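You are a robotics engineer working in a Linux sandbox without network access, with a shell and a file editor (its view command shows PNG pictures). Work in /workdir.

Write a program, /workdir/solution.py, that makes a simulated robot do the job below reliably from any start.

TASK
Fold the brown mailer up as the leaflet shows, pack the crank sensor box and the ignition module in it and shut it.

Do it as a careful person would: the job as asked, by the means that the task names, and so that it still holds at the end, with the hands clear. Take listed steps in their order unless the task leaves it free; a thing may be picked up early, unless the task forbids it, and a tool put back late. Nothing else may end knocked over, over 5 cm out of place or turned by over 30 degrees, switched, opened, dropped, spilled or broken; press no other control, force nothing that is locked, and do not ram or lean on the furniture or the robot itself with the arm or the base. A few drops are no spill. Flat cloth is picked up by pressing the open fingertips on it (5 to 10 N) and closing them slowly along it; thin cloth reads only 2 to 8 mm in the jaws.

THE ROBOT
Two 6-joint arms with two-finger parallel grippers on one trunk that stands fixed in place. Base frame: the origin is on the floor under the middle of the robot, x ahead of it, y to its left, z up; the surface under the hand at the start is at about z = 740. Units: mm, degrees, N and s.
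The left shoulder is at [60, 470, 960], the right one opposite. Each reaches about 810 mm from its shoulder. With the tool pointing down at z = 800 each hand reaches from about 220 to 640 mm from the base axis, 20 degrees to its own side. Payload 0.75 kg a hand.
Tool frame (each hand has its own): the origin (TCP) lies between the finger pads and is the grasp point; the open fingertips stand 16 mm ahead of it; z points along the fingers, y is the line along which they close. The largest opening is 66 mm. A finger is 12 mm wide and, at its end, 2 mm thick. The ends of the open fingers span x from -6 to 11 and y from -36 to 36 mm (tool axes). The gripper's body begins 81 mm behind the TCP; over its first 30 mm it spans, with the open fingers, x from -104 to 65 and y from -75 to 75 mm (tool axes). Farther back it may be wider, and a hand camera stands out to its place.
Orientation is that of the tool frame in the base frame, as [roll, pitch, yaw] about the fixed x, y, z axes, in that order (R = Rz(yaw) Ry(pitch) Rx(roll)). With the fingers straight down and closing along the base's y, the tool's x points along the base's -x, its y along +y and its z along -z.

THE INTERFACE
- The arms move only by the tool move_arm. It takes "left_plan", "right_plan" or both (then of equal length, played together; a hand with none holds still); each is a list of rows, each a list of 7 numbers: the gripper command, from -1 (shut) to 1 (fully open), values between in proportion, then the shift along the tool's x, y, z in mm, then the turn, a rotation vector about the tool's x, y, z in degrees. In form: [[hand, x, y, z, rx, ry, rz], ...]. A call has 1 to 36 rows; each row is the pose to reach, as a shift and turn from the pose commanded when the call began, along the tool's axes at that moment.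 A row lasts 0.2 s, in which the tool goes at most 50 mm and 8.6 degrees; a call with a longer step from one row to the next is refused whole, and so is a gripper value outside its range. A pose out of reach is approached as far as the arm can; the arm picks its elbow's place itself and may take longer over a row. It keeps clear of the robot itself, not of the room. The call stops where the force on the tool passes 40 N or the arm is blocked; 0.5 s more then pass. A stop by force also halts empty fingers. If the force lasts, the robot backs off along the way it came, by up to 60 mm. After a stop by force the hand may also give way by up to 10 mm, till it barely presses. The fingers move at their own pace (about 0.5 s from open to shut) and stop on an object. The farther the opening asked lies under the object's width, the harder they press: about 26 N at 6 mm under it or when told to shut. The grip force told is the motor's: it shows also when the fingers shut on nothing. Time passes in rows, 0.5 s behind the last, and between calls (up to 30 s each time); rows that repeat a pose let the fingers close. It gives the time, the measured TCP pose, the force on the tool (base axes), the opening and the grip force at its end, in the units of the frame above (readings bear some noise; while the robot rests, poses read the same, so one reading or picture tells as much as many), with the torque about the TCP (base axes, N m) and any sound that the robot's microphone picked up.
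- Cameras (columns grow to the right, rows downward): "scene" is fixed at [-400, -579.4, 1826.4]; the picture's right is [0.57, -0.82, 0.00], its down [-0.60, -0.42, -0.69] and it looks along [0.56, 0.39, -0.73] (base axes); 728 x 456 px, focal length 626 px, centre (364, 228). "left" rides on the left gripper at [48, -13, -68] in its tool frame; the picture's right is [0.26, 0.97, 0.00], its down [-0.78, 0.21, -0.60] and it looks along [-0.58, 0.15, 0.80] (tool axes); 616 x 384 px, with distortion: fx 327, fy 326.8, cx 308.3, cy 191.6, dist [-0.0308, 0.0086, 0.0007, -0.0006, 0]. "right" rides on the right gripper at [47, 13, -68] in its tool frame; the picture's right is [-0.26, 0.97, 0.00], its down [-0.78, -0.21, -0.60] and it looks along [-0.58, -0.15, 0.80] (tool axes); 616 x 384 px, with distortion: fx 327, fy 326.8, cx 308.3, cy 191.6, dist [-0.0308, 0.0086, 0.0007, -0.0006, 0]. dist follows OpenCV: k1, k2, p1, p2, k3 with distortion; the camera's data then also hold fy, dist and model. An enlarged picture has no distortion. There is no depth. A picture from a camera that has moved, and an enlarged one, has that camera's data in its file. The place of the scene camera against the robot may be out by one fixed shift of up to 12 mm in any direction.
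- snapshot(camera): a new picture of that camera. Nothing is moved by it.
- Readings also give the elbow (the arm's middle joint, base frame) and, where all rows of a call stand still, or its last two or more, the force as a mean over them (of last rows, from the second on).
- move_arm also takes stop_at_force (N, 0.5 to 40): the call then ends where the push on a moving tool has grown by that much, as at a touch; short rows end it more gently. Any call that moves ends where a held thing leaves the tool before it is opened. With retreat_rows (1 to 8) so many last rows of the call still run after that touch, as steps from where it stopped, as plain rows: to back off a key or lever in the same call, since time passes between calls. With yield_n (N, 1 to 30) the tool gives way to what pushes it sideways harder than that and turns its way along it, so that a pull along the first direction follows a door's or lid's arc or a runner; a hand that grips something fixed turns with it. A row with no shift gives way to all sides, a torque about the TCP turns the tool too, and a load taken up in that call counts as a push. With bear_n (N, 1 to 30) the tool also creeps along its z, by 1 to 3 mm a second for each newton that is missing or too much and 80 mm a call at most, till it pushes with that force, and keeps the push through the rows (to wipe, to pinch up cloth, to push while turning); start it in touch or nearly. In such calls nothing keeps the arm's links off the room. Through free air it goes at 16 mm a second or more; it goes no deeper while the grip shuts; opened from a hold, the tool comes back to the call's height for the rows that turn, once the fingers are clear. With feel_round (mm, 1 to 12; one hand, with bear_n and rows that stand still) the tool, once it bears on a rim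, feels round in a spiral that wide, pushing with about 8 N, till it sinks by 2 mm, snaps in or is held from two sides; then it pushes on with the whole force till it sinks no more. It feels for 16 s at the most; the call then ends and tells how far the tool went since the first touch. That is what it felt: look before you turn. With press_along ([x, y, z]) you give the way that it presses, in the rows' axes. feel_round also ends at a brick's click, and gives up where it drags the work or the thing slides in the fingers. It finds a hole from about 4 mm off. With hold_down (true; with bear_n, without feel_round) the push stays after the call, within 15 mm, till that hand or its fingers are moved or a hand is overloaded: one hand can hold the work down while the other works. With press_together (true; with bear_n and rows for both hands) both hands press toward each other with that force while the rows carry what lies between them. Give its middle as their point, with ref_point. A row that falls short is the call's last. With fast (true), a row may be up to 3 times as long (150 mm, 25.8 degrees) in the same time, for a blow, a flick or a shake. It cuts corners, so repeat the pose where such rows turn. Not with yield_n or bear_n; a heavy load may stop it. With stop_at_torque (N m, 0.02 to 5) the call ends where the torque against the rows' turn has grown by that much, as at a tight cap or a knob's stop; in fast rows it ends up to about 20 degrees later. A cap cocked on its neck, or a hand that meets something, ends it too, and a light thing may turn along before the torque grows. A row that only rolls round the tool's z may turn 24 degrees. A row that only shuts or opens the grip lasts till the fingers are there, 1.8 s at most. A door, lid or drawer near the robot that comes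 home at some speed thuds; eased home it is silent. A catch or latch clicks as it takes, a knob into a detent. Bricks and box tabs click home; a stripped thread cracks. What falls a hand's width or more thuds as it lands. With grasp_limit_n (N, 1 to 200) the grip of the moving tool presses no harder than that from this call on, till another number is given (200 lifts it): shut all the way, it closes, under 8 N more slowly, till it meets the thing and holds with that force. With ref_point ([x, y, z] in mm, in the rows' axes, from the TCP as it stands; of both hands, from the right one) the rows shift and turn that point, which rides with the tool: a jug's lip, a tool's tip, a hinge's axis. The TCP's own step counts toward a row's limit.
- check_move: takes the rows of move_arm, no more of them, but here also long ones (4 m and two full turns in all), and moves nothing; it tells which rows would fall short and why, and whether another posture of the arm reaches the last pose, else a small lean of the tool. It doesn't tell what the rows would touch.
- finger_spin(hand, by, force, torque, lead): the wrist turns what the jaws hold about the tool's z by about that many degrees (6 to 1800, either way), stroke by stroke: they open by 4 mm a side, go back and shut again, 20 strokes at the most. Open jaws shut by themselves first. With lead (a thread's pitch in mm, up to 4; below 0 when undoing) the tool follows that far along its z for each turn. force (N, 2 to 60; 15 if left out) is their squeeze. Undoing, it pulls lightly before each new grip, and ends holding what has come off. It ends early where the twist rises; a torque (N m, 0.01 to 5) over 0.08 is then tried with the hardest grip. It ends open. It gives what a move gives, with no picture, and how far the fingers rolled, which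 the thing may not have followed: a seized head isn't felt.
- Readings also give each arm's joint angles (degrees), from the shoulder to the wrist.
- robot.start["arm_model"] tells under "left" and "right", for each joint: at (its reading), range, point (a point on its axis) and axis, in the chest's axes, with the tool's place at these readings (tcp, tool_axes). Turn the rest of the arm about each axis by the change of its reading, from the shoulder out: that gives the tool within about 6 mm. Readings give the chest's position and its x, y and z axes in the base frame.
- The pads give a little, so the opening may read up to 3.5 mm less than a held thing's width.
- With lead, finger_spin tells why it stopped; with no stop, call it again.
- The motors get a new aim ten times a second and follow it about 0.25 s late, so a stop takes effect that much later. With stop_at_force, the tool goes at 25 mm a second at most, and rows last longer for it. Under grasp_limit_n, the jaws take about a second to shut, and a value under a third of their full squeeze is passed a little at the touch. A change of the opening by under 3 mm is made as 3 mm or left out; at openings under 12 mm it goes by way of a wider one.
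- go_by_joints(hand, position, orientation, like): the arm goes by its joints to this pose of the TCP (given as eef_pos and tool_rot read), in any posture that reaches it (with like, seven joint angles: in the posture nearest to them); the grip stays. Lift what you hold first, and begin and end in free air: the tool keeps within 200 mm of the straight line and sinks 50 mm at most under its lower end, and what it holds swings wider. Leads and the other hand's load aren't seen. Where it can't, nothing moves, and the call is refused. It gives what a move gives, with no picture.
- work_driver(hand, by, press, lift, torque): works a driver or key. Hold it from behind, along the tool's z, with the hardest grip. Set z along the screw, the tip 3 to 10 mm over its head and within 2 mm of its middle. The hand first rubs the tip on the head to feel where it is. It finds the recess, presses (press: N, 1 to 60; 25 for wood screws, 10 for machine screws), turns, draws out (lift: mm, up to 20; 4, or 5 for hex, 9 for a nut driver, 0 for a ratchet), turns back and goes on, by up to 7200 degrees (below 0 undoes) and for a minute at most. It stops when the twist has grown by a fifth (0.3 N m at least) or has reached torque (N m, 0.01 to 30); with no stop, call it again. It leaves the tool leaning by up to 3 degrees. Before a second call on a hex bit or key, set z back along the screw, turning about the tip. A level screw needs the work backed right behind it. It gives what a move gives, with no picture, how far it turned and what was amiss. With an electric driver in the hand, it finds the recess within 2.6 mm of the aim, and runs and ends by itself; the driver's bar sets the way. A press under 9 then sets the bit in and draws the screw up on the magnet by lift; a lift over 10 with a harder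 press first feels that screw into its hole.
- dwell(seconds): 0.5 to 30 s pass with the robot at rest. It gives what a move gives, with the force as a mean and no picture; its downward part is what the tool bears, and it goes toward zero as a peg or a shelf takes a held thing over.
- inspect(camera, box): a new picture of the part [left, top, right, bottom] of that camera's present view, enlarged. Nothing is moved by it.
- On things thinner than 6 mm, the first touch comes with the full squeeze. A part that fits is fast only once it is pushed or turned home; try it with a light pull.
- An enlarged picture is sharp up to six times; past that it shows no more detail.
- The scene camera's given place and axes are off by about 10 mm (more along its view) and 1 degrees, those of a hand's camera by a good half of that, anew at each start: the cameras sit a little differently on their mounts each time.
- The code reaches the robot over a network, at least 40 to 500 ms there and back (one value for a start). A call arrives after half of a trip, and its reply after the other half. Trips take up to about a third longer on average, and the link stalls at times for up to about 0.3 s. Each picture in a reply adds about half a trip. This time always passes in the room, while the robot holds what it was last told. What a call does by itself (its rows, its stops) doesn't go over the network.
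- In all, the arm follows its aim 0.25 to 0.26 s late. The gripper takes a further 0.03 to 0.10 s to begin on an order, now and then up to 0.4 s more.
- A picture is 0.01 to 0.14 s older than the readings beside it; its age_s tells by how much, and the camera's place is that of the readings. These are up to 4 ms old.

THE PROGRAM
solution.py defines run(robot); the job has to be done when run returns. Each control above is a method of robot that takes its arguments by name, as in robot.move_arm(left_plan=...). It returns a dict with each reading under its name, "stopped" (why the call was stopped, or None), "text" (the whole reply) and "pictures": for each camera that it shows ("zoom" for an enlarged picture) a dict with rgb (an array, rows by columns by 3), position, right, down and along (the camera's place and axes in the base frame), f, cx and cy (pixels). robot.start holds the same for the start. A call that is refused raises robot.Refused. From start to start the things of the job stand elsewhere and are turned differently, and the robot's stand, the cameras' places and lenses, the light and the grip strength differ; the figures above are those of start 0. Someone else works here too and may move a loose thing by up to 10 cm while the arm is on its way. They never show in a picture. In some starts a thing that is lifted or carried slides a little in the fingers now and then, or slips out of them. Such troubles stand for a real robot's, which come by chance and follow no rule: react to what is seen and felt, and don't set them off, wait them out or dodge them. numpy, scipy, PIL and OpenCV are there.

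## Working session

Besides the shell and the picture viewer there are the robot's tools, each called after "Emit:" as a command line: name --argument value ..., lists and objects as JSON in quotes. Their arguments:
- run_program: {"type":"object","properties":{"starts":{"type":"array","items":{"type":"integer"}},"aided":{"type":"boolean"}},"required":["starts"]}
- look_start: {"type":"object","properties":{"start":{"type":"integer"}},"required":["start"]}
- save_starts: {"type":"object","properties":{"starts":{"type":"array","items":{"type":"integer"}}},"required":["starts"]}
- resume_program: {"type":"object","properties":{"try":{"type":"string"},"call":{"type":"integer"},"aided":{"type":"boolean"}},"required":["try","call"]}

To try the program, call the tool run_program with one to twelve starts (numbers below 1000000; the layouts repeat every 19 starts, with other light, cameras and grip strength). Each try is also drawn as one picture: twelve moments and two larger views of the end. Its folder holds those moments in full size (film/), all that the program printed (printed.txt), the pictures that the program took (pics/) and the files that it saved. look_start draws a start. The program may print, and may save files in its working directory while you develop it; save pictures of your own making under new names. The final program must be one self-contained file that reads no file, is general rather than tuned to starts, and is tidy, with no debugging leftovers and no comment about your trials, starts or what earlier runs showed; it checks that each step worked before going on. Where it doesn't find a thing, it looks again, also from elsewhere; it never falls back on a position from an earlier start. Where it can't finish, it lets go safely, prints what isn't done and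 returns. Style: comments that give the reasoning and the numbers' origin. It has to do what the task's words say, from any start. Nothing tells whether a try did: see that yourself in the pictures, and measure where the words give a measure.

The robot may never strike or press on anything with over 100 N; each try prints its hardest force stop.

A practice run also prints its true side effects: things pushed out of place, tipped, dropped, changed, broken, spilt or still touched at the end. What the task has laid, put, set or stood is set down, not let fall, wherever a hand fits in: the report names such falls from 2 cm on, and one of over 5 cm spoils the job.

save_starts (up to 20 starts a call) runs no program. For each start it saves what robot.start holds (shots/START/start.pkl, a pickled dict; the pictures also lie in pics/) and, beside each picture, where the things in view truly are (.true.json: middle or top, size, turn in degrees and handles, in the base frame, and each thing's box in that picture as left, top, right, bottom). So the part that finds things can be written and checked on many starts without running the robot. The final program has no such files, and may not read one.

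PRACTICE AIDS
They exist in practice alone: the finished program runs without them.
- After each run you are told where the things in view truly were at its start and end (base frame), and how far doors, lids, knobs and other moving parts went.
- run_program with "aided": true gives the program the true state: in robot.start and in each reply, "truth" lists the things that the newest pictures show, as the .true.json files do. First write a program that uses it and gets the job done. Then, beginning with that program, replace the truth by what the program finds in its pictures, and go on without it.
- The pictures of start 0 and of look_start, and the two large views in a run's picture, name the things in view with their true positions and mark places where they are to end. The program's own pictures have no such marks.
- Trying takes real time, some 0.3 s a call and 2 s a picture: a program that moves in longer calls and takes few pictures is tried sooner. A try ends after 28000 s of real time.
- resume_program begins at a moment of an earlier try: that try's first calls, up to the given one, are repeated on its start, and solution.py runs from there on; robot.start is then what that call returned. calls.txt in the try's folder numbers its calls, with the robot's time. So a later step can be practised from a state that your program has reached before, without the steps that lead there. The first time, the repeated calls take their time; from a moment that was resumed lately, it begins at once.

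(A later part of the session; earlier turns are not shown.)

```bash
cd /workdir; cat src/d_vision.py src/e_survey.py src/g_items.py src/h_run.py
```

```text
# ------------------------------------------------------------------------------------------ vision

def camera_pose(picture):
    axes = np.column_stack([picture["right"], picture["down"], picture["along"]])
    return vec(*picture["position"]), Rotation.from_matrix(axes).as_matrix()


class View:
    """A picture from a hand camera, with the joint angles at which it was taken."""

    def __init__(self, arm, picture):
        self.arm, self.lens, self.gap = arm, picture, arm.gap
        position, axes = camera_pose(picture)
        rot = axes @ arm.mount[1].T
        self.q = arm.read_joints((position - rot @ arm.mount[0], rot))
        self.rgb = cv2.GaussianBlur(picture["rgb"].astype(np.float32), (0, 0), 0.7)
        self.light = self.rgb.mean(2)
        self.tan = (self.rgb[..., 0] - self.rgb[..., 2]) / (self.light + 20)  # high on card, in shade too
        dev_view(self)  #DEV

    def camera(self, errors=None):
        """The camera's place and axes in the base frame, with the arm's errors taken out."""
        errors = self.arm.errors if errors is None else errors
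        tcp, rot = chain(self.arm.side, self.q + errors[:6])[:2]
        return tcp + rot @ (self.arm.mount[0] + errors[6:9]), rot @ from_rotvec(errors[9:]) @ self.arm.mount[1]

    def project(self, camera, points):
        local = (points - camera[0]) @ camera[1]
        depth = np.maximum(local[..., 2], 1e-3)
        x, y = local[..., 0] / depth, local[..., 1] / depth
        k1, k2, p1, p2, _ = self.lens["dist"]
        r2 = np.minimum(x * x + y * y, 3)
        scale = 1 + k1 * r2 + k2 * r2 * r2
        x, y = (x * scale + 2 * p1 * x * y + p2 * (r2 + 2 * x * x), y * scale + p1 * (r2 + 2 * y * y) + 2 * p2 * x * y)
        return np.stack([self.lens["cx"] + self.lens["f"] * x, self.lens["cy"] + self.lens["fy"] * y], -1)

    def shows(self, pixels):
        return np.all((pixels > 1) & (pixels < vec(*self.light.shape[::-1]) - 1), -1)

    def edge_normals(self, camera, points, along, outward):
        """Pixels of edge points, and unit vectors across the edges that point outward in the picture."""
        pixels = self.project(camera, points)
        tangent = self.project(camera, points + along) - pixels
        across = tangent[:, ::-1] * vec(1, -1) / (norm(tangent, axis=1)[:, None] + 1e-9)
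        return pixels, across * np.sign(((self.project(camera, points + outward) - pixels) * across).sum(1))[:, None]

    def from_above(self, centre, half, cell, height):
        """The pixel of each cell in a level square grid round `centre`; rows run along x."""
        offsets = np.arange(-half, half + cell / 2, cell)
        x, y = np.meshgrid(centre[0] + offsets, centre[1] + offsets, indexing="ij")
        return self.project(self.camera(), np.stack([x, y, np.full_like(x, TABLE + height)], -1))


def sample(image, pixels):
    return map_coordinates(image, [pixels[..., 1] - 0.5, pixels[..., 0] - 0.5], order=1, mode="nearest")


def best_match(evidence, stencil, cell, yaws):
    """Shift from the grid's middle, yaw and score of the best fit of a stencil turned about its middle."""
    middle = (stencil.shape[0] - 1) / 2
    best = (-np.inf,)
    for yaw in yaws:
        turned = cv2.warpAffine(stencil, cv2.getRotationMatrix2D((middle, middle), float(yaw), 1), stencil.shape[:2])
        scores = cv2.matchTemplate(evidence.astype(np.float32), turned, cv2.TM_CCORR)
        peak = np.unravel_index(scores.argmax(), scores.shape)
        best = max(best, (float(scores[peak]), *((vec(*peak) - (vec(*scores.shape) - 1) / 2) * cell), yaw))
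    return vec(*best[1:]), best[0]


def spot_blank(view, centre, reach, yaws):
    """Rough place of the flat blank and the share of it that is seen: card inside its outline, none round it."""
    cell, radius = 4.0, 312.0
    inside = np.zeros((int(2 * radius / cell) + 1,) * 2, np.uint8)
    for panel in PANELS.values():
        cv2.fillPoly(inside, [np.int32(np.round((panel.corners[:, ::-1] + radius) / cell))], 1)
    stencil = np.float32(2.0 * inside - cv2.dilate(inside, np.ones((15, 15))))
    pixels = view.from_above(centre, radius + reach, cell, CARD)
    known = view.shows(pixels) & (sample(view.light, pixels) > 60)  # the arms are darker than that
    tan = sample(view.tan, pixels)
    if known.sum() < 500:
        return None, 0
    threshold = np.mean(np.percentile(tan[known], (10, 92)))
    found, score = best_match(np.sign(tan - threshold) * known, stencil, cell, yaws)
    return found + vec(*centre[:2], 0), score / np.abs(stencil).sum()


def fit_blank(view, place):
    """The camera's pose relative to the flat blank from the blank's outline, and the weights of its six
    numbers; None if too little of the outline is seen."""
    points, normals = flat_outline()
    position, axes = view.camera()
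    back = rz(-place[2])
    first = camera = back @ (position - vec(*place[:2], TABLE)), back @ axes
    for reach in (25, 15, 8, 5, 3, 3):  # pixels searched across the edge
        pixels, across = view.edge_normals(camera, points, np.cross(normals, UP), normals)
        steps = np.arange(-reach - 3, reach + 3.1, 0.5)
        line = pixels[:, None] + steps[None, :, None] * across[:, None]
        tan, light, shown = sample(view.tan, line), sample(view.light, line), view.shows(line)
        card_ends = (shown[:, :-12] & shown[:, 12:] & (tan[:, :-12] > 0.18) & (tan[:, 12:] < tan[:, :-12] - 0.08)
                     & (light[:, :-12] > 90) & (light[:, 12:] > 45))
        drop = light[:, 4:-8] - light[:, 8:-4]
        offsets, strength = strongest(drop, card_ends, steps[6:-6])
        good = strength > 8
        if good.sum() < 40:
            return None
        seen = (pixels + offsets[:, None] * across)[good]

        def miss(change):
            moved = camera[0] + change[:3], from_rotvec(change[3:]) @ camera[1]
            return ((view.project(moved, points[good]) - seen) * across[good]).sum(1)

        for _ in range(4):
            drift = np.r_[camera[0] - first[0], to_rotvec(camera[1] @ first[1].T)]
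            spread = vec(15, 15, 15, 5, 5, 5) / (3 if reach > 5 else 1)
            change, weights, misses = robust_step(miss, drift, spread, max(0.5, reach / 5))
            camera = camera[0] + change[:3], from_rotvec(change[3:]) @ camera[1]
    if np.sum(np.abs(misses) < 1) < max(40, 0.7 * len(misses)):
        return None
    # Neighbouring edge points err alike, and the gears have play: trust the fit less than its points suggest.
    doubt = 20 * np.linalg.inv(weights) + np.diag(vec(0.5, 0.5, 0.5, 0.1, 0.1, 0.1) ** 2)
    dev_flat(view, camera, seen, misses)  #DEV
    return camera, np.linalg.cholesky(np.linalg.inv(doubt)).T


def strongest(response, allowed, steps):
    """Along each row: the place of the strongest allowed response, near ones preferred, and its strength."""
    rows = np.arange(len(response))
    peak = np.argmax(response * allowed * (1 - 0.3 * np.abs(steps) / steps[-1]), 1)
    inner = np.clip(peak, 1, len(steps) - 2)
    before, at, after = (response[rows, inner + k] for k in (-1, 0, 1))
    between = np.clip(0.5 * (before - after) / np.minimum(before - 2 * at + after, -1e-6), -1, 1)
    return steps[peak] + between * (steps[1] - steps[0]), at * allowed[rows, peak] * (peak == inner)


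def robust_step(miss, drift, spread, noise):
    """One Gauss-Newton step that plays down outliers. The unknowns stand `drift` off their expected values,
    which are good to `spread`. Gives the step, the unknowns' weight matrix and the misses."""
    misses = miss(np.zeros(len(drift)))
    slopes = np.column_stack([(miss(0.01 * unit) - misses) / 0.01 for unit in np.eye(len(drift))])
    trust = 1 / (noise ** 2 + misses ** 2)
    weights = slopes.T @ (slopes * trust[:, None]) + np.diag(spread ** -2.0)
    return -np.linalg.solve(weights, slopes.T @ (trust * misses) + drift / spread ** 2), weights, misses


def adjust(rig, sightings, touches):
    """Find both arms' errors and the blank's place from sightings of it and from the joint angles at which
    fingertips touched it. Gives the worst disagreement of a sighting, in standard deviations."""
    expected = np.repeat(vec(3, 3, 5, 0.8), 3)  # sizes of the errors, from the robot's description

    def misses(unknown):
        errors = {1: unknown[3:15], -1: unknown[15:]}
        back, result = rz(-unknown[2]), [errors[side] / expected for side in SIDES]
        for view, (seen, weights) in sightings:
            position, axes = view.camera(errors[view.arm.side])
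            result.append(weights @ np.r_[back @ (position - vec(*unknown[:2], TABLE)) - seen[0],
                                          to_rotvec(back @ axes @ seen[1].T)])
        for side, q in touches:
            tcp, rot = chain(side, q + errors[side][:6])[:2]
            result.append([((tcp + rot @ TIP)[2] - TABLE - PRESSED_CARD) / 0.3])
        return np.concatenate(result)

    fit = least_squares(misses, np.r_[rig.mailer.place, rig.left.errors, rig.right.errors], method="lm")
    rig.mailer.place, rig.left.errors, rig.right.errors = np.split(fit.x, (3, 15))
    return norm(fit.fun[24:24 + 6 * len(sightings)].reshape(-1, 6), axis=1).max()


# ------------------------------------------------------------------------------------- calibration

SIGHT = vec(-0.33, 0, 0.94)  # tool axes: through the jaws, in the part of the picture that they leave free
# Heading, pitch, spin and distance of the left hand's views; the right hand's are mirrored. They were picked
# so that together they pin down all six joint offsets.
CALIBRATION_VIEWS = ((-90, 90, 0, 380), (-10, 60, 0, 320), (10, 50, 90, 300), (-20, 50, -150, 320),
                     (-110, 60, 30, 240), (-110, 60, -60, 280), (-100, 30, -150, 300), (-110, 30, 150, 260))


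def stand_aside(arm):
    arm.jump(arm.rig.mailer.to_local(Pose(vec(300, arm.side * 430, TABLE + 250), aim(0, 90))))


def viewpoint(arm, target, heading, pitch, spin, distance):
    """The pose from which the camera sees a point of the base frame."""
    rot = aim(arm.side * heading, pitch, arm.side * spin)
    return arm.rig.mailer.to_local(Pose(target + rot @ (TIP - arm.mount[0] - distance * SIGHT), rot))


def sight_blank(view, reach, yaws):
    """The flat blank's rough place in this view, and the fine fit; None if it is not there."""
    mailer = view.arm.rig.mailer
    place, share = spot_blank(view, mailer.place, reach, yaws)
    fit = fit_blank(view, place) if share > 0.25 else None
    return fit and (place, fit)


def touch_blank(arm):
    """The joint angles at which the fingertips stand on the card: pictures leave the height least certain."""
    spot = drag_way(arm, ZERO, 0)[0]
    bear_down(arm, 12, spot.moved(70 * UP)._replace(gap=0), spot)
    q = arm.read_joints()
    arm.go(Pose(push=ZERO), spot.moved(70 * UP)._replace(gap=OPEN))
    return q


def calibrate(rig):
    """The readings are off by several degrees, which is some 20 mm at the fingertips. The blank, with its
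    known outline, serves as a calibration plate for both arms at once."""
    mailer = rig.mailer
    mailer.place = vec(320, 0, 0)  # the middle of the space that both arms reach
    for arm in rig.arms.values():
        stand_aside(arm)
    for _ in range(TRIES):
        sightings, touches = [], []
        for arm in rig.arms.values():
            for angles in CALIBRATION_VIEWS:
                pose = viewpoint(arm, mailer.origin + vec(30, arm.side * 30, 0), *angles)
                if not arm.reaches(pose):
                    continue
                arm.jump(pose)
                view = arm.look()
                search = (60, mailer.place[2] + np.arange(-9, 10, 3)) if sightings else (240, np.arange(-60, 61, 3))
                found = sight_blank(view, *search)
                if found:
                    if not sightings:
                        mailer.place = found[0]
                    sightings.append((view, found[1]))
                    adjust(rig, sightings, touches)
            if sum(view.arm is arm for view, _ in sightings) >= len(CALIBRATION_VIEWS) - 2:
                touches.append((arm.side, touch_blank(arm)))
            stand_aside(arm)
        if len(touches) == 2 and adjust(rig, sightings, touches) < 8:  # else the blank was moved meanwhile
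            rig.room = mailer.outline()[:, 0].max()
            dev_calibrated(rig, adjust(rig, sightings, touches))  #DEV
            return
    raise Failed("the flat blank could not be measured")


# ------------------------------------------------------------------------------ following the folds

def lookout(arm):
    """Where a free hand waits: clear of the lid and the other hand, with the whole mailer in view."""
    return Pose(vec(-10, arm.side * 180, 180), aim(-90 * arm.side, 78))


def survey(arm, loose=()):
    """Measure the mailer's place and angles; the `loose` panels may have moved far."""
    arm.jump(lookout(arm))
    arm.grip(OPEN, hold=1)
    view = arm.look()
    dev_survey(view, loose)  #DEV


# ------------------------------------------------------------------------------------------- goods

class Item(NamedTuple):
    name: str
    side: int
    size: np.ndarray
    squeeze: float  # N: enough to lift it, and no more


ITEMS = (Item("ignition module", 1, vec(80, 48, 17), 16), Item("crank sensor box", -1, vec(90, 48, 18), 12))
GRIP_HEIGHT = 6.0  # of the fingertips over the item's underside


def search(arm, item):
    """Look over this hand's part of the table for an item; gives x, y and yaw in the base frame."""
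    for y, z in ((330, 300), (180, 330), (470, 300)):
        arm.jump(arm.rig.mailer.to_local(Pose(vec(270, arm.side * y, TABLE + z), aim(0, 100))))
        arm.grip(OPEN, hold=1)
        place = find_item(arm.look(), item, vec(430, arm.side * y), 260, 0)
        if place is not None:
            return place
    raise Failed(f"the {item.name} was not found")


def grasp_for(arm, place, pitch=90, spin=0):
    """The grasp across an item at that place, of the two that there are; None if both are out of reach."""
    options = []
    for turn in (0, 180):
        pose = Pose(vec(*place[:2], TABLE + GRIP_HEIGHT), aim(place[2] + turn, pitch, spin), OPEN)
        joints = arm.joints_for(pose), arm.joints_for(pose.moved(110 * UP))
        if all(q is not None and abs(q[5]) < 165 for q in joints):
            # The wrist cannot roll through 180 degrees, so start near the roll with which the item is put down.
            options.append((abs(joints[0][5] + 0.65 * spin), turn, pose))
    return arm.rig.mailer.to_local(min(options)[2]) if options else None


def is_held(arm, item):
    return abs(arm.gap - item.size[1]) < 6


def pick_up(arm, item, place, pitch=90, spin=0):
    """Take an item and lift it a little. It may have been moved while the hand was on its way, so the last
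    look is from just above it."""
    for _ in range(TRIES):
        grasp = grasp_for(arm, place, pitch, spin)
        if grasp is None:
            raise Blocked(f"the {item.name} cannot be taken as it lies")
        arm.jump(grasp.moved(110 * UP))
        arm.go(grasp.moved(40 * UP))
        aimed, place = place, find_item(arm.look(), item, place, 120, 0)
        if place is None:
            raise Blocked(f"the {item.name} has gone")
        if norm(place[:2] - aimed[:2]) < 12 and abs(wrap(place[2] - aimed[2], 180)) < 10:
            break
        arm.shift(70 * UP)
    grasp = grasp_for(arm, place, pitch, spin) or grasp
    arm.go(grasp.moved(25 * UP))
    arm.settle()
    arm.go(grasp, step=10)
    arm.grip(0, hold=5, grasp_limit_n=item.squeeze)
    arm.shift(12 * UP, step=4)
    if not is_held(arm, item):
        raise Blocked(f"the {item.name} was missed")


def set_down(arm, pose):
    arm.go(pose.moved(10 * UP), step=12)
    arm.settle()
    arm.go(pose.moved(-UP), step=4, hold=1)
    arm.grip(min(arm.gap + 8, OPEN), grasp_limit_n=200)
    arm.shift(80 * UP)


def put_aside(arm, item):
    """Carry an item out of the hands' way, so low that it comes to no harm if it slips."""
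    outline = arm.rig.mailer.outline()
    spot = vec(535, arm.side * 362, arm.side * 15)  # the grippers' bodies come down to the table nearer than this
    while norm(outline[:, :2] - spot[:2], axis=1).min() < 65:
        spot[1] += arm.side * 10
    for tries in range(TRIES + 1):
        place = search(arm, item)
        if norm(place[:2] - spot[:2]) < 15:
            return
        if tries == TRIES:
            raise Failed(f"the {item.name} could not be put aside")
        try:
            pick_up(arm, item, place)
            goal = grasp_for(arm, spot)._replace(gap=0)
            arm.go(goal.moved(12 * UP))
            set_down(arm, goal)
        except Blocked as trouble:
            dev_note("BLOCKED", trouble)  #DEV
            arm.grip(OPEN, grasp_limit_n=200)
            arm.shift(80 * UP)


def pack(arm, item):
    side, rot = arm.side, aim(0, 76, 180)  # this way round and leaning, the gripper's body clears the lid
    pick_up(arm, item, search(arm, item), 76, 180)
    berth = Pose(vec(0, side * 28, CARD + GRIP_HEIGHT), rot)
    arm.go(Pose(vec(-40, side * 170, 20), rot))
    arm.go(Pose(vec(-40, side * 160, 95)), Pose(vec(-25, side * 28, 92)), berth.moved(76 * UP))
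    arm.settle()
    arm.look()  #DEV
    set_down(arm, berth)
    arm.look()  #DEV
    arm.go(Pose(vec(-50, side * 28, 110)), Pose(vec(-70, side * 220, 130)))
    survey(arm)


# ----------------------------------------------------------------------------------------- the job

def work(arm, task, hold, step, panel, lowest, highest=180, loose=()):
    """Do a step, with the other hand holding the card, until a look shows the panel within these angles."""
    holder, angles = arm.other, arm.rig.mailer.angles
    for tries in range(TRIES + 1):
        if lowest <= angles[panel] <= highest:
            return
        if tries == TRIES:
            raise Failed(f"could not {task}")
        dev_step(arm.rig, task, tries)  #DEV
        try:
            let_go(arm)
            if holder.hold is not hold:
                let_go(holder)
                holder.hold = hold
                hold(holder)
                survey(arm)
            step(arm)
        except Blocked as trouble:
            dev_note("BLOCKED", trouble)  #DEV
            arm.retrace()
            let_go(holder)
        survey(arm, (panel, *loose))


def move_mailer(rig, place):
    for arm in rig.arms.values():
        let_go(arm)
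    for _ in range(TRIES):
        survey(rig.left)
        if norm(rig.mailer.place[:2] - place[:2]) < 8 and abs(rig.mailer.place[2] - place[2]) < 3:
            return
        dev_step(rig, "slide", 0)  #DEV
        slide_mailer(rig, place)
    raise Failed("the blank could not be moved")


def clear_table(rig):
    for item in ITEMS:
        arm = rig.arms[item.side]
        dev_step(rig, "park " + item.name, 0)  #DEV
        put_aside(arm, item)
        stand_aside(arm)


def crease_walls(rig):
    right = rig.right
    move_mailer(rig, vec(np.clip(rig.room - 280, 315, 345), 0, 0))
    work(right, "lift the wing", hold_lid, lift_wing, ("wing", -1), 10)
    work(right, "crease the front wall", hold_front_wall, crease_front_wall, "front", 17, loose=[("wing", -1)])
    work(right, "raise the back wall", hold_floor_edge, raise_back_wall, "back", 35, loose=[("wing", -1), "lid"])


def fold_walls(rig):
    right = rig.right
    move_mailer(rig, vec(np.clip(rig.room - 180, 397, 410), 0, 0))
    for wall, step in (("back", fold_back_wall), ("front", fold_front_wall)):
        work(right, f"fold the {wall} wall", hold_side_panel, step, wall, 80, loose=[(wall + " ear", side) for side in SIDES])
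    work(right, "flatten the wing", hold_side_panel, flatten_wing, ("wing", -1), -30, 8)


def fold_ears(rig):
    ends = (("front", -1), ("back", 1))
    for arm in (rig.right, rig.left):
        for wall, end in ends:
            work(arm, f"fold the {arm.name} {wall} ear", hold_side_panel, partial(fold_ear, end=end),
                 (wall + " ear", arm.side), 78, loose=[wall])
    for wall, end in ends:
        work(rig.left, f"set the {wall} wall upright", hold_side_panel, partial(nudge_wall, end=end), wall, 85)


def fold_side(arm, hold_for_roll):
    outer, top, inner = ((name, arm.side) for name in ("outer", "top", "inner"))
    work(arm, f"curl the {arm.name} side", hold_floor, curl_side, outer, 4, loose=[top, inner])
    work(arm, f"raise the {arm.name} side", hold_floor, raise_side, outer, 35, loose=[top, inner])
    work(arm, f"roll in the {arm.name} side", hold_for_roll, roll_side, outer, 86, loose=[top, inner])


def fold_right(rig):
    fold_side(rig.right, hold_side_panel)


def fold_left(rig):
    fold_side(rig.left, hold_near_wall)


def pack_items(rig):
    for arm in rig.arms.values():
        let_go(arm)
    for item in ITEMS:
        dev_step(rig, "pack " + item.name, 0)  #DEV
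        pack(rig.arms[item.side], item)


def fold_flaps(rig):
    work(rig.left, "fold the tuck flap", hold_far_wall, fold_tuck, "tuck", 52, loose=["lid"])
    for arm in (rig.left, rig.right):
        work(arm, f"fold the {arm.name} wing", hold_far_wall, fold_wing, ("wing", arm.side), 82, loose=["lid"])


def shut(rig):
    work(rig.right, "shut the lid", stand_by, shut_lid, "lid", 87, loose=["tuck"])


def stand_by(arm):
    stand_aside(arm)


def run(robot):
    rig = Rig(robot)
    try:
        for stage in (calibrate, clear_table, crease_walls, fold_walls, fold_ears, fold_right, fold_left, pack_items,
                      fold_flaps, shut):
            if dev_skip(rig, stage):  #DEV
                continue  #DEV
            stage(rig)
    except Failed as failure:
        print("Not done:", failure)
        dev_note("FAILED", failure)  #DEV
    dev_end(rig)  #DEV
```

```bash
cd /workdir; cat src/f_steps.py
```

```text
# ------------------------------------------------------------------------------------ holding down
# The card weighs next to nothing, so each fold needs the other hand to bear on it. Each hold comes
# from a side that keeps the gripper's body out of the way of the panel being folded. The pushes stay
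# well below the 40 N at which the robot stops, because friction in the joints adds to the reading.

def bear_down(arm, force, *way):
    """Go the given way to a pose that touches the card, and push down there."""
    touch = way[-1]
    arm.jump(way[0])
    arm.go(*way[:-1], touch.moved(11 * UP))
    arm.settle()
    arm.go(touch.moved(2 * UP), Pose(push=-force / 2 * UP), Pose(push=-force * UP), step=5)


def hold_lid(arm):
    rot = aim(-55, 50)
    bear_down(arm, 28, Pose(vec(150, 60, 120), rot, OPEN), Pose(vec(175, 30, CARD), rot))


def hold_front_wall(arm):
    rot = aim(-90, 90, 90)
    bear_down(arm, 13, Pose(vec(-70, 0, 100), rot, OPEN), Pose(vec(-86, 0, 40)), Pose(vec(-88, 0, CARD)))


def hold_floor_edge(arm):
    bear_down(arm, 22, Pose(vec(-32, 100, 90), aim(-90, 43), 30), Pose(vec(-32, 76, CARD)))


def hold_side_panel(arm):
    side = arm.side
    bear_down(arm, 28, Pose(vec(0, side * 175, 90), aim(-90 * side, 50), OPEN), Pose(vec(0, side * 152, CARD)))


def hold_floor(arm):
    """Between the standing walls, leaning away from the lid and from the other hand."""
    rot = rx(-6 * arm.side) @ aim(0, 80, 180)
    touch = Pose(vec(-4, arm.side * 38, CARD), rot, 0)
    bear_down(arm, 22, Pose(vec(-60, arm.side * 190, 130), rot, 0), touch.moved(-110 * rot[:, 2]),
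              touch.moved(-60 * rot[:, 2]), touch)


def hold_near_wall(arm):
    side = arm.side
    bear_down(arm, 20, Pose(vec(-15, side * 120, 130), aim(-90 * side, 55), 30), Pose(vec(-15, side * 90, 67)))


def hold_far_wall(arm):
    """Right under the wing that the other hand folds: held anywhere else, the box turns or tips. The
    fingertips' end edges lie across the narrow top of the wall."""
    far = -arm.side
    bear_down(arm, 22, Pose(vec(-70, -far * 100, 140), aim(30 * far, 48, 90 * far), 0), Pose(vec(-40, far * 80, 100)),
              Pose(vec(-12, far * 91, 66)))


def let_go(arm):
    if arm.hold:
        arm.hold = None
        arm.go(Pose(push=ZERO))
        arm.retrace()
        arm.jump(lookout(arm))


def drag_way(arm, shift, turn):
    """The way of upright fingers that stand on a flat part of the blank while it is shifted and turned."""
    mailer = arm.rig.mailer
    for x, y in ((0, 193), (0, 140), (84, 108), (170, 100), (84, 20)):
        spot, rot = vec(x, arm.side * y, CARD), mailer.axes.T @ aim(0, 90)
        way = [Pose(share * shift + rz(share * turn) @ spot, rz(share * turn) @ rot) for share in (0, 0.5, 1)]
        # Nearer than x = 265, the gripper's camera would meet the robot's stand.
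        if all(arm.reaches(pose.moved(70 * UP)) and arm.reaches(pose) and mailer.to_base(pose).tip[0] > 265
               for pose in way):
            return way
    raise Failed("the blank lies out of reach")


def slide_mailer(rig, place):
    """Drag the blank to a place with both hands."""
    change = place - rig.mailer.place
    ways = {arm: drag_way(arm, rig.mailer.axes.T @ vec(*change[:2], 0), change[2]) for arm in rig.arms.values()}
    for arm, poses in ways.items():
        arm.jump(poses[0].moved(70 * UP))
    rig.go({arm: [poses[0].moved(9 * UP)._replace(gap=40)] for arm, poses in ways.items()})
    rig.go({arm: [poses[0], Pose(push=-12 * UP), Pose()] for arm, poses in ways.items()}, step=5)
    rig.go({arm: poses[1:] for arm, poses in ways.items()}, step=12, turn=3)
    for _ in range(3):  # the table's friction holds the soft arms back: lead them by what is missing
        lags = {arm: (poses[-1].tip - arm.actual.tip) * vec(1, 1, 0) for arm, poses in ways.items()}
        if max(map(norm, lags.values())) < 3:
            break
        rig.go({arm: [arm.aimed.moved(lag)] for arm, lag in lags.items()}, step=12)
    stands = {arm: Pose(vec(*arm.actual.tip[:2], CARD)) for arm in ways}
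    rig.go({arm: [pose, Pose(push=ZERO), pose.moved(70 * UP)] for arm, pose in stands.items()})
    for arm in ways:
        arm.jump(lookout(arm))


# ----------------------------------------------------------------------------- front and back wall

def slant(out, angle):
    """The direction in which a panel runs from its crease when it is raised by `angle`."""
    s, c = sin_cos(angle)
    return c * out + s * UP


def arc(hinge, out, radius, angle, behind):
    """The point `behind` a raised panel's middle plane, at `radius` from its crease."""
    return hinge + radius * slant(out, angle) + behind * slant(out, angle - 90)


def catch_edge(arm, edge, out, rot):
    """No finger fits under flat card. So the outer fingertip slides along the table against the card's edge,
    and pushes hard enough for friction to carry the edge up."""
    def at(beyond, z):
        return finger_at(edge + beyond * out + z * UP, rot, OPEN, out)

    arm.jump(at(9, 80))
    arm.go(at(9, 9))
    arm.settle()
    arm.go(at(5, 0.5), Pose(push=-2 * UP), at(-2, 0.5), Pose(push=-10 * out - 2 * UP), step=3)


def lift_wing(arm):
    """Turn the right wing up, as a handle for the big panels: their own edges slip off the finger."""
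    rot, hinge, length = aim(90, 80, 90), vec(181, -WING_HINGE_Y, CARD / 2), 53.5
    catch_edge(arm, vec(181, -WING_HINGE_Y - length, 0), -Y, rot)
    way = [finger_at(arc(hinge, -Y, length - 2.5, angle, 1), rot, OPEN, -Y,
                     -ramp(angle, (1, 6), (10, 18)) * slant(-Y, angle) + min(4, 0.4 * angle) * slant(-Y, angle + 90))
           for angle in np.arange(1.7, 60, 1.7)]
    arm.go(*way)
    arm.go(way[-1].moved(15 * slant(-Y, 60)).pushing(ZERO), step=8)
    arm.shift(40 * UP)


def under_wing(hinge, angle):
    """The lower finger under the right wing, with all that lies beyond `hinge` raised by `angle`."""
    rot = aim(90, ramp(angle, (0, 15, 40), (30, 15, 6)), 90 - 0.85 * angle)
    point = vec(181, ramp(angle, (0, 20), (-102, -92)), CARD)
    return finger_at(about(hinge, ry(-angle), point), rot, OPEN, ry(-angle) @ -UP)


def reach_under_wing(arm):
    def at(y, z, pitch):
        return finger_at(vec(181, y, z), aim(90, pitch, 90), OPEN, -UP)

    arm.jump(at(-175, 80, 40))
    arm.go(at(-165, 40, 40), at(-150, 10, 32))
    arm.settle()
    arm.go(at(-135, 2, 30), at(-102, 2, 30), step=15)


def crease_front_wall(arm):
    """Swing the whole blank up about the front crease while the other hand holds the front wall. This
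    leaves the wall standing at some 25 degrees, enough for a finger to get under it."""
    reach_under_wing(arm)
    arm.go(*(under_wing(FRONT_HINGE, angle) for angle in (2, 5, 10, 20, 30, 40, 50, 60, 69)), step=15)
    arm.go(*(under_wing(FRONT_HINGE, angle) for angle in (55, 45, 35, 27)), step=20)
    let_go(arm.other)
    arm.go(*(under_wing(FRONT_HINGE, angle) for angle in (20, 10, 5, 0)), step=15)
    arm.shift(-60 * Y)
    arm.shift(60 * UP)


def raise_back_wall(arm):
    reach_under_wing(arm)
    way = [under_wing(BACK_HINGE, angle) for angle in (2, 5, 10, 20, 30, 40, 50, 60, 70, 80, 90, 100)]
    arm.go(*way, Pose(under_wing(BACK_HINGE, 114).tip), step=15)
    arm.rig.wait(5)  # a crease creeps while it is held, and keeps more of its bend
    arm.go(*way[:5:-1], step=20)
    arm.shift(-70 * Y)


def overbend(arm, pose, hinge, out):
    """Press a wall down to 150 degrees, from where it springs back to upright. Its ears lie on the side
    panels by then and resist, so the push is raised till the angle is reached, and eased before they buckle."""
    for force in (6, 12, 17, 21, 25, 28, 31):
        arm.go(pose.pushing(force * slant(out, 240)), hold=1)
        lever = arm.actual.tip - hinge
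        if atan(lever[2], lever @ out) > 146.5:  # the fingertips trail the wall's middle plane by 3 degrees
            break
    arm.go(pose.pushing(max(force - 8, 3) * slant(out, 240)))
    arm.rig.wait(8)


def fold_back_wall(arm):
    """Shut fingers push from behind: first on the lid, then, as it goes over, on the wall itself."""
    def behind(angle, y=None, radius=None):
        y = y or ramp(angle, (95, 115, 125, 142), (-90, -75, -50, 0))
        radius = radius or ramp(angle, (40, 80, 110, 130), (100, 118, 118, 54))
        rot = aim(ramp(angle, (50, 100, 130, 145), (90, 105, 110, 125)), ramp(angle, (50, 100, 145), (12, 25, 60)), 35)
        return Pose(arc(BACK_HINGE, X, radius, angle, 2.5) + y * Y, rot, 0, ZERO)

    first = arm.rig.mailer.angles["back"] - 10
    arm.jump(behind(first)._replace(tip=vec(60, -200, 130)))
    arm.go(behind(first, -170), behind(first))
    arm.go(*map(behind, np.r_[np.linspace(first, 110, 8), np.linspace(114, 142, 9)]), step=15)
    overbend(arm, behind(146), BACK_HINGE, X)
    arm.go(*(behind(angle, y, 54) for angle, y in np.linspace((140, -1), (90, -70), 8)),
           behind(74, -75, 60), behind(68, -170, 75), step=15)


def fold_front_wall(arm):
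    """The open fingers push on either side of the thumb notch."""
    def behind(angle):
        point = arc(FRONT_HINGE, -X, ramp(angle, (50, 100), (55, 57)), angle, ramp(angle, (36, 70, 100), (11, 6, 2)))
        return Pose(point, aim(0, ramp(angle, (40, 90, 148), (78, 55, 58))), 50, ZERO)

    arm.jump(behind(36)._replace(tip=vec(-110, -170, 130)))
    arm.go(behind(36)._replace(tip=vec(-122, 0, 110)), Pose(vec(-122, 0, 20)))
    arm.go(*map(behind, np.linspace(36, 140, 14)), step=15)
    overbend(arm, behind(146), FRONT_HINGE, -X)
    arm.go(*map(behind, np.linspace(140, 75, 9)), Pose(vec(-85, 0, 70)), Pose(vec(-85, -170, 120)), step=15)


def flatten_wing(arm):
    """The wing that served as a handle would stand in the side wall's way: bend it back as with pliers."""
    rot, hinge, grasp = aim(90, 18), vec(54, -WING_HINGE_Y, 125), vec(54, -94, 125)
    way = [Pose(about(hinge, rz(angle), grasp), rz(angle) @ rot) for angle in np.linspace(0, 20, 5)]
    arm.jump(Pose(vec(48, -190, 145), rot))
    arm.go(Pose(vec(48, -150, 135), gap=50), Pose(grasp - 2 * X))
    arm.grip(0)
    arm.go(*way)
    arm.rig.wait(6)
    arm.go(*way[::-1])
    arm.grip(50)
    arm.go(Pose(vec(48, -170, 125)))


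# -------------------------------------------------------------------------------------------- ears

def fold_ear(arm, end):
    """Fold an ear of the front (`end` -1) or the back wall (+1). The finger pads stick to the card, so they
    follow the ear's own arc."""
    side = arm.side

    def on_ear(angle, z, behind, radius=34):
        s, c = sin_cos(angle)
        return vec(end * (54 - radius * s + behind * c), side * (EAR_HINGE_Y + radius * c + behind * s), z)

    def sweep(angle):  # pushing low keeps the ear's bottom corner from digging into the side panel
        point = on_ear(angle, 14, ramp(angle, (-40, 0, 60), (8, 4, 2)), ramp(angle, (-40, 0), (42, 36)))
        return finger_at(point, aim(-90 * side, 35), ramp(angle, (-40, 10, 60, 100), (60, 40, 20, 12)), end * X)

    def squeeze(angle, spare=16):  # the other finger backs the wall, `spare` behind its middle plane
        point = on_ear(angle, 23, 2.5)
        return finger_at(point, aim(-90 * side, 27), abs(point[0] - end * 54) + spare, -end * X)

    first = sweep(-40)  # overbending the wall leaves its ears bent outward
    arm.jump(first._replace(tip=vec(-60, side * 190, 80)))
    arm.go(first._replace(tip=vec(first.tip[0], side * 160, 20)))
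    arm.settle()
    arm.go(first, *map(sweep, np.arange(-20, 111, 13)), step=10)
    arm.go(*map(sweep, (95, 80, 65, 50)), sweep(50).moved(20 * side * Y), squeeze(35).moved(15 * side * Y),
           squeeze(35), step=15)
    arm.go(*map(squeeze, (48, 62, 76, 90, 105, 120)), step=10)
    arm.go(squeeze(122, 7), squeeze(128, 3), squeeze(138, 2), squeeze(148, 1), squeeze(158, 1), step=10)
    arm.rig.wait(4)
    arm.go(squeeze(140, 1), squeeze(125, 1), squeeze(115, 2), squeeze(105, 6), squeeze(90), squeeze(80),
           squeeze(80).moved(70 * side * Y), step=15)
    arm.go(Pose(vec(0, side * 175, 90)))


def nudge_wall(arm, end):
    """A crease has friction, so a wall that was pushed outward stays so. Its ears would then stand too high
    for the side walls to roll over them; a push from outside brings it back."""
    def at(x, y, z=45):
        return Pose(vec(end * x, arm.side * y, z), aim(-90 * arm.side, 27), 0)

    arm.jump(at(0, 175, 90))
    arm.go(at(0, 175, 90), at(85, 125), at(85, 78))
    arm.go(at(66, 78), at(56, 78), step=4, hold=1)
    arm.go(at(70, 78), at(70, 125), step=12)
    arm.go(at(0, 175, 90))


# -------------------------------------------------------------------------------------- side walls

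def across_side(side, pitch, gap, y, z, lean=0.0):
    """The jaws open across a side wall's creases, with the tip of the lower or outer finger at (y, z)."""
    return finger_at(vec(0, side * y, z), aim(-90 * side, pitch, -90 * side) @ ry(-lean), gap, side * Y - UP, ZERO)


def curl_side(arm):
    """Lift the side panel's edge till its creases keep a curl that a finger fits under."""
    side, length = arm.side, 130
    out, hinge, rot = side * Y, vec(0, side * SIDE_HINGE_Y, CARD / 2), aim(-90 * side, 80, -90 * side)

    def lifting(angle):  # the panel curls, so its edge comes nearer to the crease
        radius = length - ramp(angle, (0, 12, 25, 45), (2.5, 4, 9, 16))
        return finger_at(arc(hinge, out, radius, angle, 1), rot, OPEN, out,
                         -ramp(angle, (0, 5, 25, 55), (10, 12, 10, 0)) * slant(out, angle))

    catch_edge(arm, (SIDE_HINGE_Y + length) * out, out, rot)
    arm.go(*map(lifting, np.r_[1:16, 17:32:2]))
    arm.rig.wait(2)
    arm.go(across_side(side, 75, OPEN, 235, 60))


def raise_side(arm):
    """Lift the side panel from below till it leans on the ears; it springs back to about 50 degrees."""
    side = arm.side

    def under(angle):  # 37 mm beyond the top strip, where the inner wall is ahead of the outer by the curl
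        inner = angle + ramp(angle, (0, 15, 85, 94), (23, 38, 38, 46))
        point = arc(vec(0, SIDE_HINGE_Y, CARD / 2) + 66 * slant(Y, angle), Y, 37, inner, 2)
        return across_side(side, 30, 45, *point[1:])

    arm.jump(across_side(side, 30, OPEN, 250, 80))
    arm.go(across_side(side, 30, OPEN, 245, 25), across_side(side, 30, OPEN, 240, 8))
    arm.settle()
    arm.go(across_side(side, 30, OPEN, 232, 5), across_side(side, 30, 50, 196, 5), step=12)
    arm.go(*map(under, (0, 5, 10, 20, 30, 40, 50, 60, 70, 80, 88, 94)), step=15)
    arm.rig.wait(6)
    arm.go(*map(under, (85, 70, 55, 45)), across_side(side, 30, 45, 230, 70), step=15)


def roll_side(arm):
    """One finger holds the outer wall upright while the other rolls the inner wall over the ears. Then both
    squeeze the double wall and slide down it, which clicks its tabs into the floor."""
    side, lean = arm.side, 23  # the lean keeps the gripper's body off the lid

    def rolling(angle):
        # The inner finger draws away from the top crease all the way, so that this crease bends first.
        reach = ramp(angle, (30, 90, 125, 150, 180), (27, 33, 40, 45, 50))
        trail = ramp(angle, (125, 180), (5, 8))
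        _, y, z = vec(0, SIDE_HINGE_Y, RIM) + reach * slant(Y, 90 + angle - trail) + 2 * slant(Y, angle)
        outer = vec(SIDE_HINGE_Y + 2, min(45, z - ramp(angle, (125, 180), (6, 0))))
        pitch = atan(outer[0] - y, z - outer[1])
        pose = across_side(side, pitch, norm(outer - (y, z)) - 0.6, *outer, ramp(pitch, (50, 80), (0, lean)))
        return pose.pushing(-ramp(angle, (100, 150), (0, 5)) * UP)

    def astride(pitch, z):
        return Pose(vec(0, side * 90, z), across_side(side, pitch, 0, 0, 0, lean).rot)

    arm.jump(across_side(side, 24, OPEN, 260, 80))
    arm.go(across_side(side, 24, OPEN, 260, 40), across_side(side, 24, 40, 230, 25))
    arm.go(across_side(side, 24, 40, 160, 25), across_side(side, 20, 50, 135, 28), across_side(side, 18, 50, 115, 38),
           *map(rolling, (35, 50, 65, 80, 95)), step=10, turn=4, hold=1)
    arm.go(*map(rolling, (105, 115, 125, 135, 145, 152)), step=10, turn=4, hold=1)
    arm.go(across_side(side, 94, 26, SIDE_HINGE_Y + 2, 24, lean), turn=4, hold=1)
    arm.go(across_side(side, 94, 10, SIDE_HINGE_Y + 2, 24, lean)._replace(gap=0), hold=2)
    if arm.gap > 12:  # more than the three plies: the tabs drag on the floor
        arm.go(astride(85, 24), astride(94, 24), turn=2, hold=1)
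    arm.go(astride(92, 24), hold=3, grasp_limit_n=7)
    arm.go(astride(92, 10).pushing(-8 * UP), step=3, hold=1)
    arm.go(Pose(gap=26, push=ZERO), hold=2, grasp_limit_n=200)
    arm.shift(70 * UP)
    arm.go(Pose(vec(-20, side * 170, 130)))


# --------------------------------------------------------------------------------------------- lid

def on_lid(opening, radius, outside):
    """The point `outside` the middle plane of the lid, which is open by `opening`."""
    return arc(LID_HINGE, X, radius, 180 - opening, outside)


def on_tuck(opening, bend, radius, outside):
    return arc(on_lid(opening, LID_LENGTH, 0), X, radius, 180 - opening + bend, outside)


def fold_tuck(arm):
    """Take the tuck flap from the side and bend it as with pliers. It is left at about 65 degrees, so that
    it will press against the front wall and keep the lid shut."""
    side, opening, top = arm.side, 91, 115

    def pliers(bend, gap, y=68):
        rot = rz(side * ramp(bend, (45, 100), (0, 13))) @ ry(opening - 90 - bend) @ aim(-90 * side, 0, 180)
        return Pose(on_tuck(opening, bend, 33, 0) + side * y * Y, rot, gap)

    arm.jump(pliers(0, 50, 170))
    arm.go(pliers(0, 50, 110))
    arm.settle()
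    arm.go(pliers(0, 50))
    arm.grip(0)
    arm.go(*(pliers(bend, 0) for bend in (5, 10, 20, 30, 45, 60, 75, 90, 105, top)), turn=5)
    arm.rig.wait(5)
    arm.go(*(pliers(bend, 0) for bend in (105, 90, 0.6 * top)))
    arm.grip(30)
    arm.go(pliers(0.6 * top, 30, 180))


def fold_wing(arm):
    """One finger sweeps the wing round, then the other backs the lid and both squeeze."""
    side = arm.side

    def squeeze(angle, spare=16):
        s, c = sin_cos(angle)
        behind, radius = ramp(angle, (0, 30, 60), (9, 5, 2.5)), ramp(angle, (60, 120), (45, 40))
        point = vec(55 - radius * s + behind * c, side * (WING_HINGE_Y + radius * c + behind * s), 114)
        return finger_at(point, aim(-90 * side, 27), max(55 - point[0], 0) + spare, -X)

    arm.jump(squeeze(-25).moved(vec(0, side * 70, 20)))
    arm.go(squeeze(-25).moved(30 * side * Y))
    arm.settle()
    arm.go(*map(squeeze, np.arange(-25, 48, 12)), step=7)
    arm.go(*map(squeeze, np.arange(60, 121, 15)), step=10)
    arm.go(squeeze(122, 7), squeeze(128, 3), squeeze(138, 2), squeeze(150, 1), step=10)
    arm.rig.wait(5)
    arm.go(squeeze(135, 1), squeeze(120, 2), squeeze(105, 6), squeeze(90), squeeze(75),
           squeeze(75).moved(70 * side * Y), step=15)


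def shut_lid(arm):
    """The jaws straddle the tuck flap's crease: one finger brings the lid down, and the other curls the flap
    in so that it passes inside the front wall. Then the lid is pressed home."""
    def astride(opening, bend):
        on_flap = on_tuck(opening, bend, 30, 2)
        span = on_lid(opening, LID_LENGTH - 35, 2) - on_flap
        pitch = min(ramp(opening, (40, 80), (72, 55)), 90 - atan(span[2], span[0]))
        return finger_at(on_flap, aim(0, pitch, 90), norm(span), -X)

    def pressing(opening):
        return finger_at(on_lid(opening, LID_LENGTH - 35, 2), aim(0, 80, 90), OPEN, X, ZERO)

    first = astride(90, 60)
    arm.jump(first.moved(vec(-55, -60, 50)))
    arm.go(first.moved(vec(-25, 0, 35)), first.moved(15 * UP))
    arm.settle()
    for stretch in (((90, 60), (90, 75), (88, 88), (80, 92), (70, 95)), ((60, 98), (50, 102), (42, 108), (36, 112)),
                    ((32, 112), (27, 112), (22, 110))):
        arm.go(*(astride(*pair) for pair in stretch), step=8, hold=1)
    arm.go(pressing(21), step=8)
    arm.go(*map(pressing, (15, 10, 5, 0)), pressing(-2).pushing(-12 * UP), step=5)
    arm.rig.wait(4)
    arm.go(pressing(10), step=5)
    arm.shift(90 * UP)
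```

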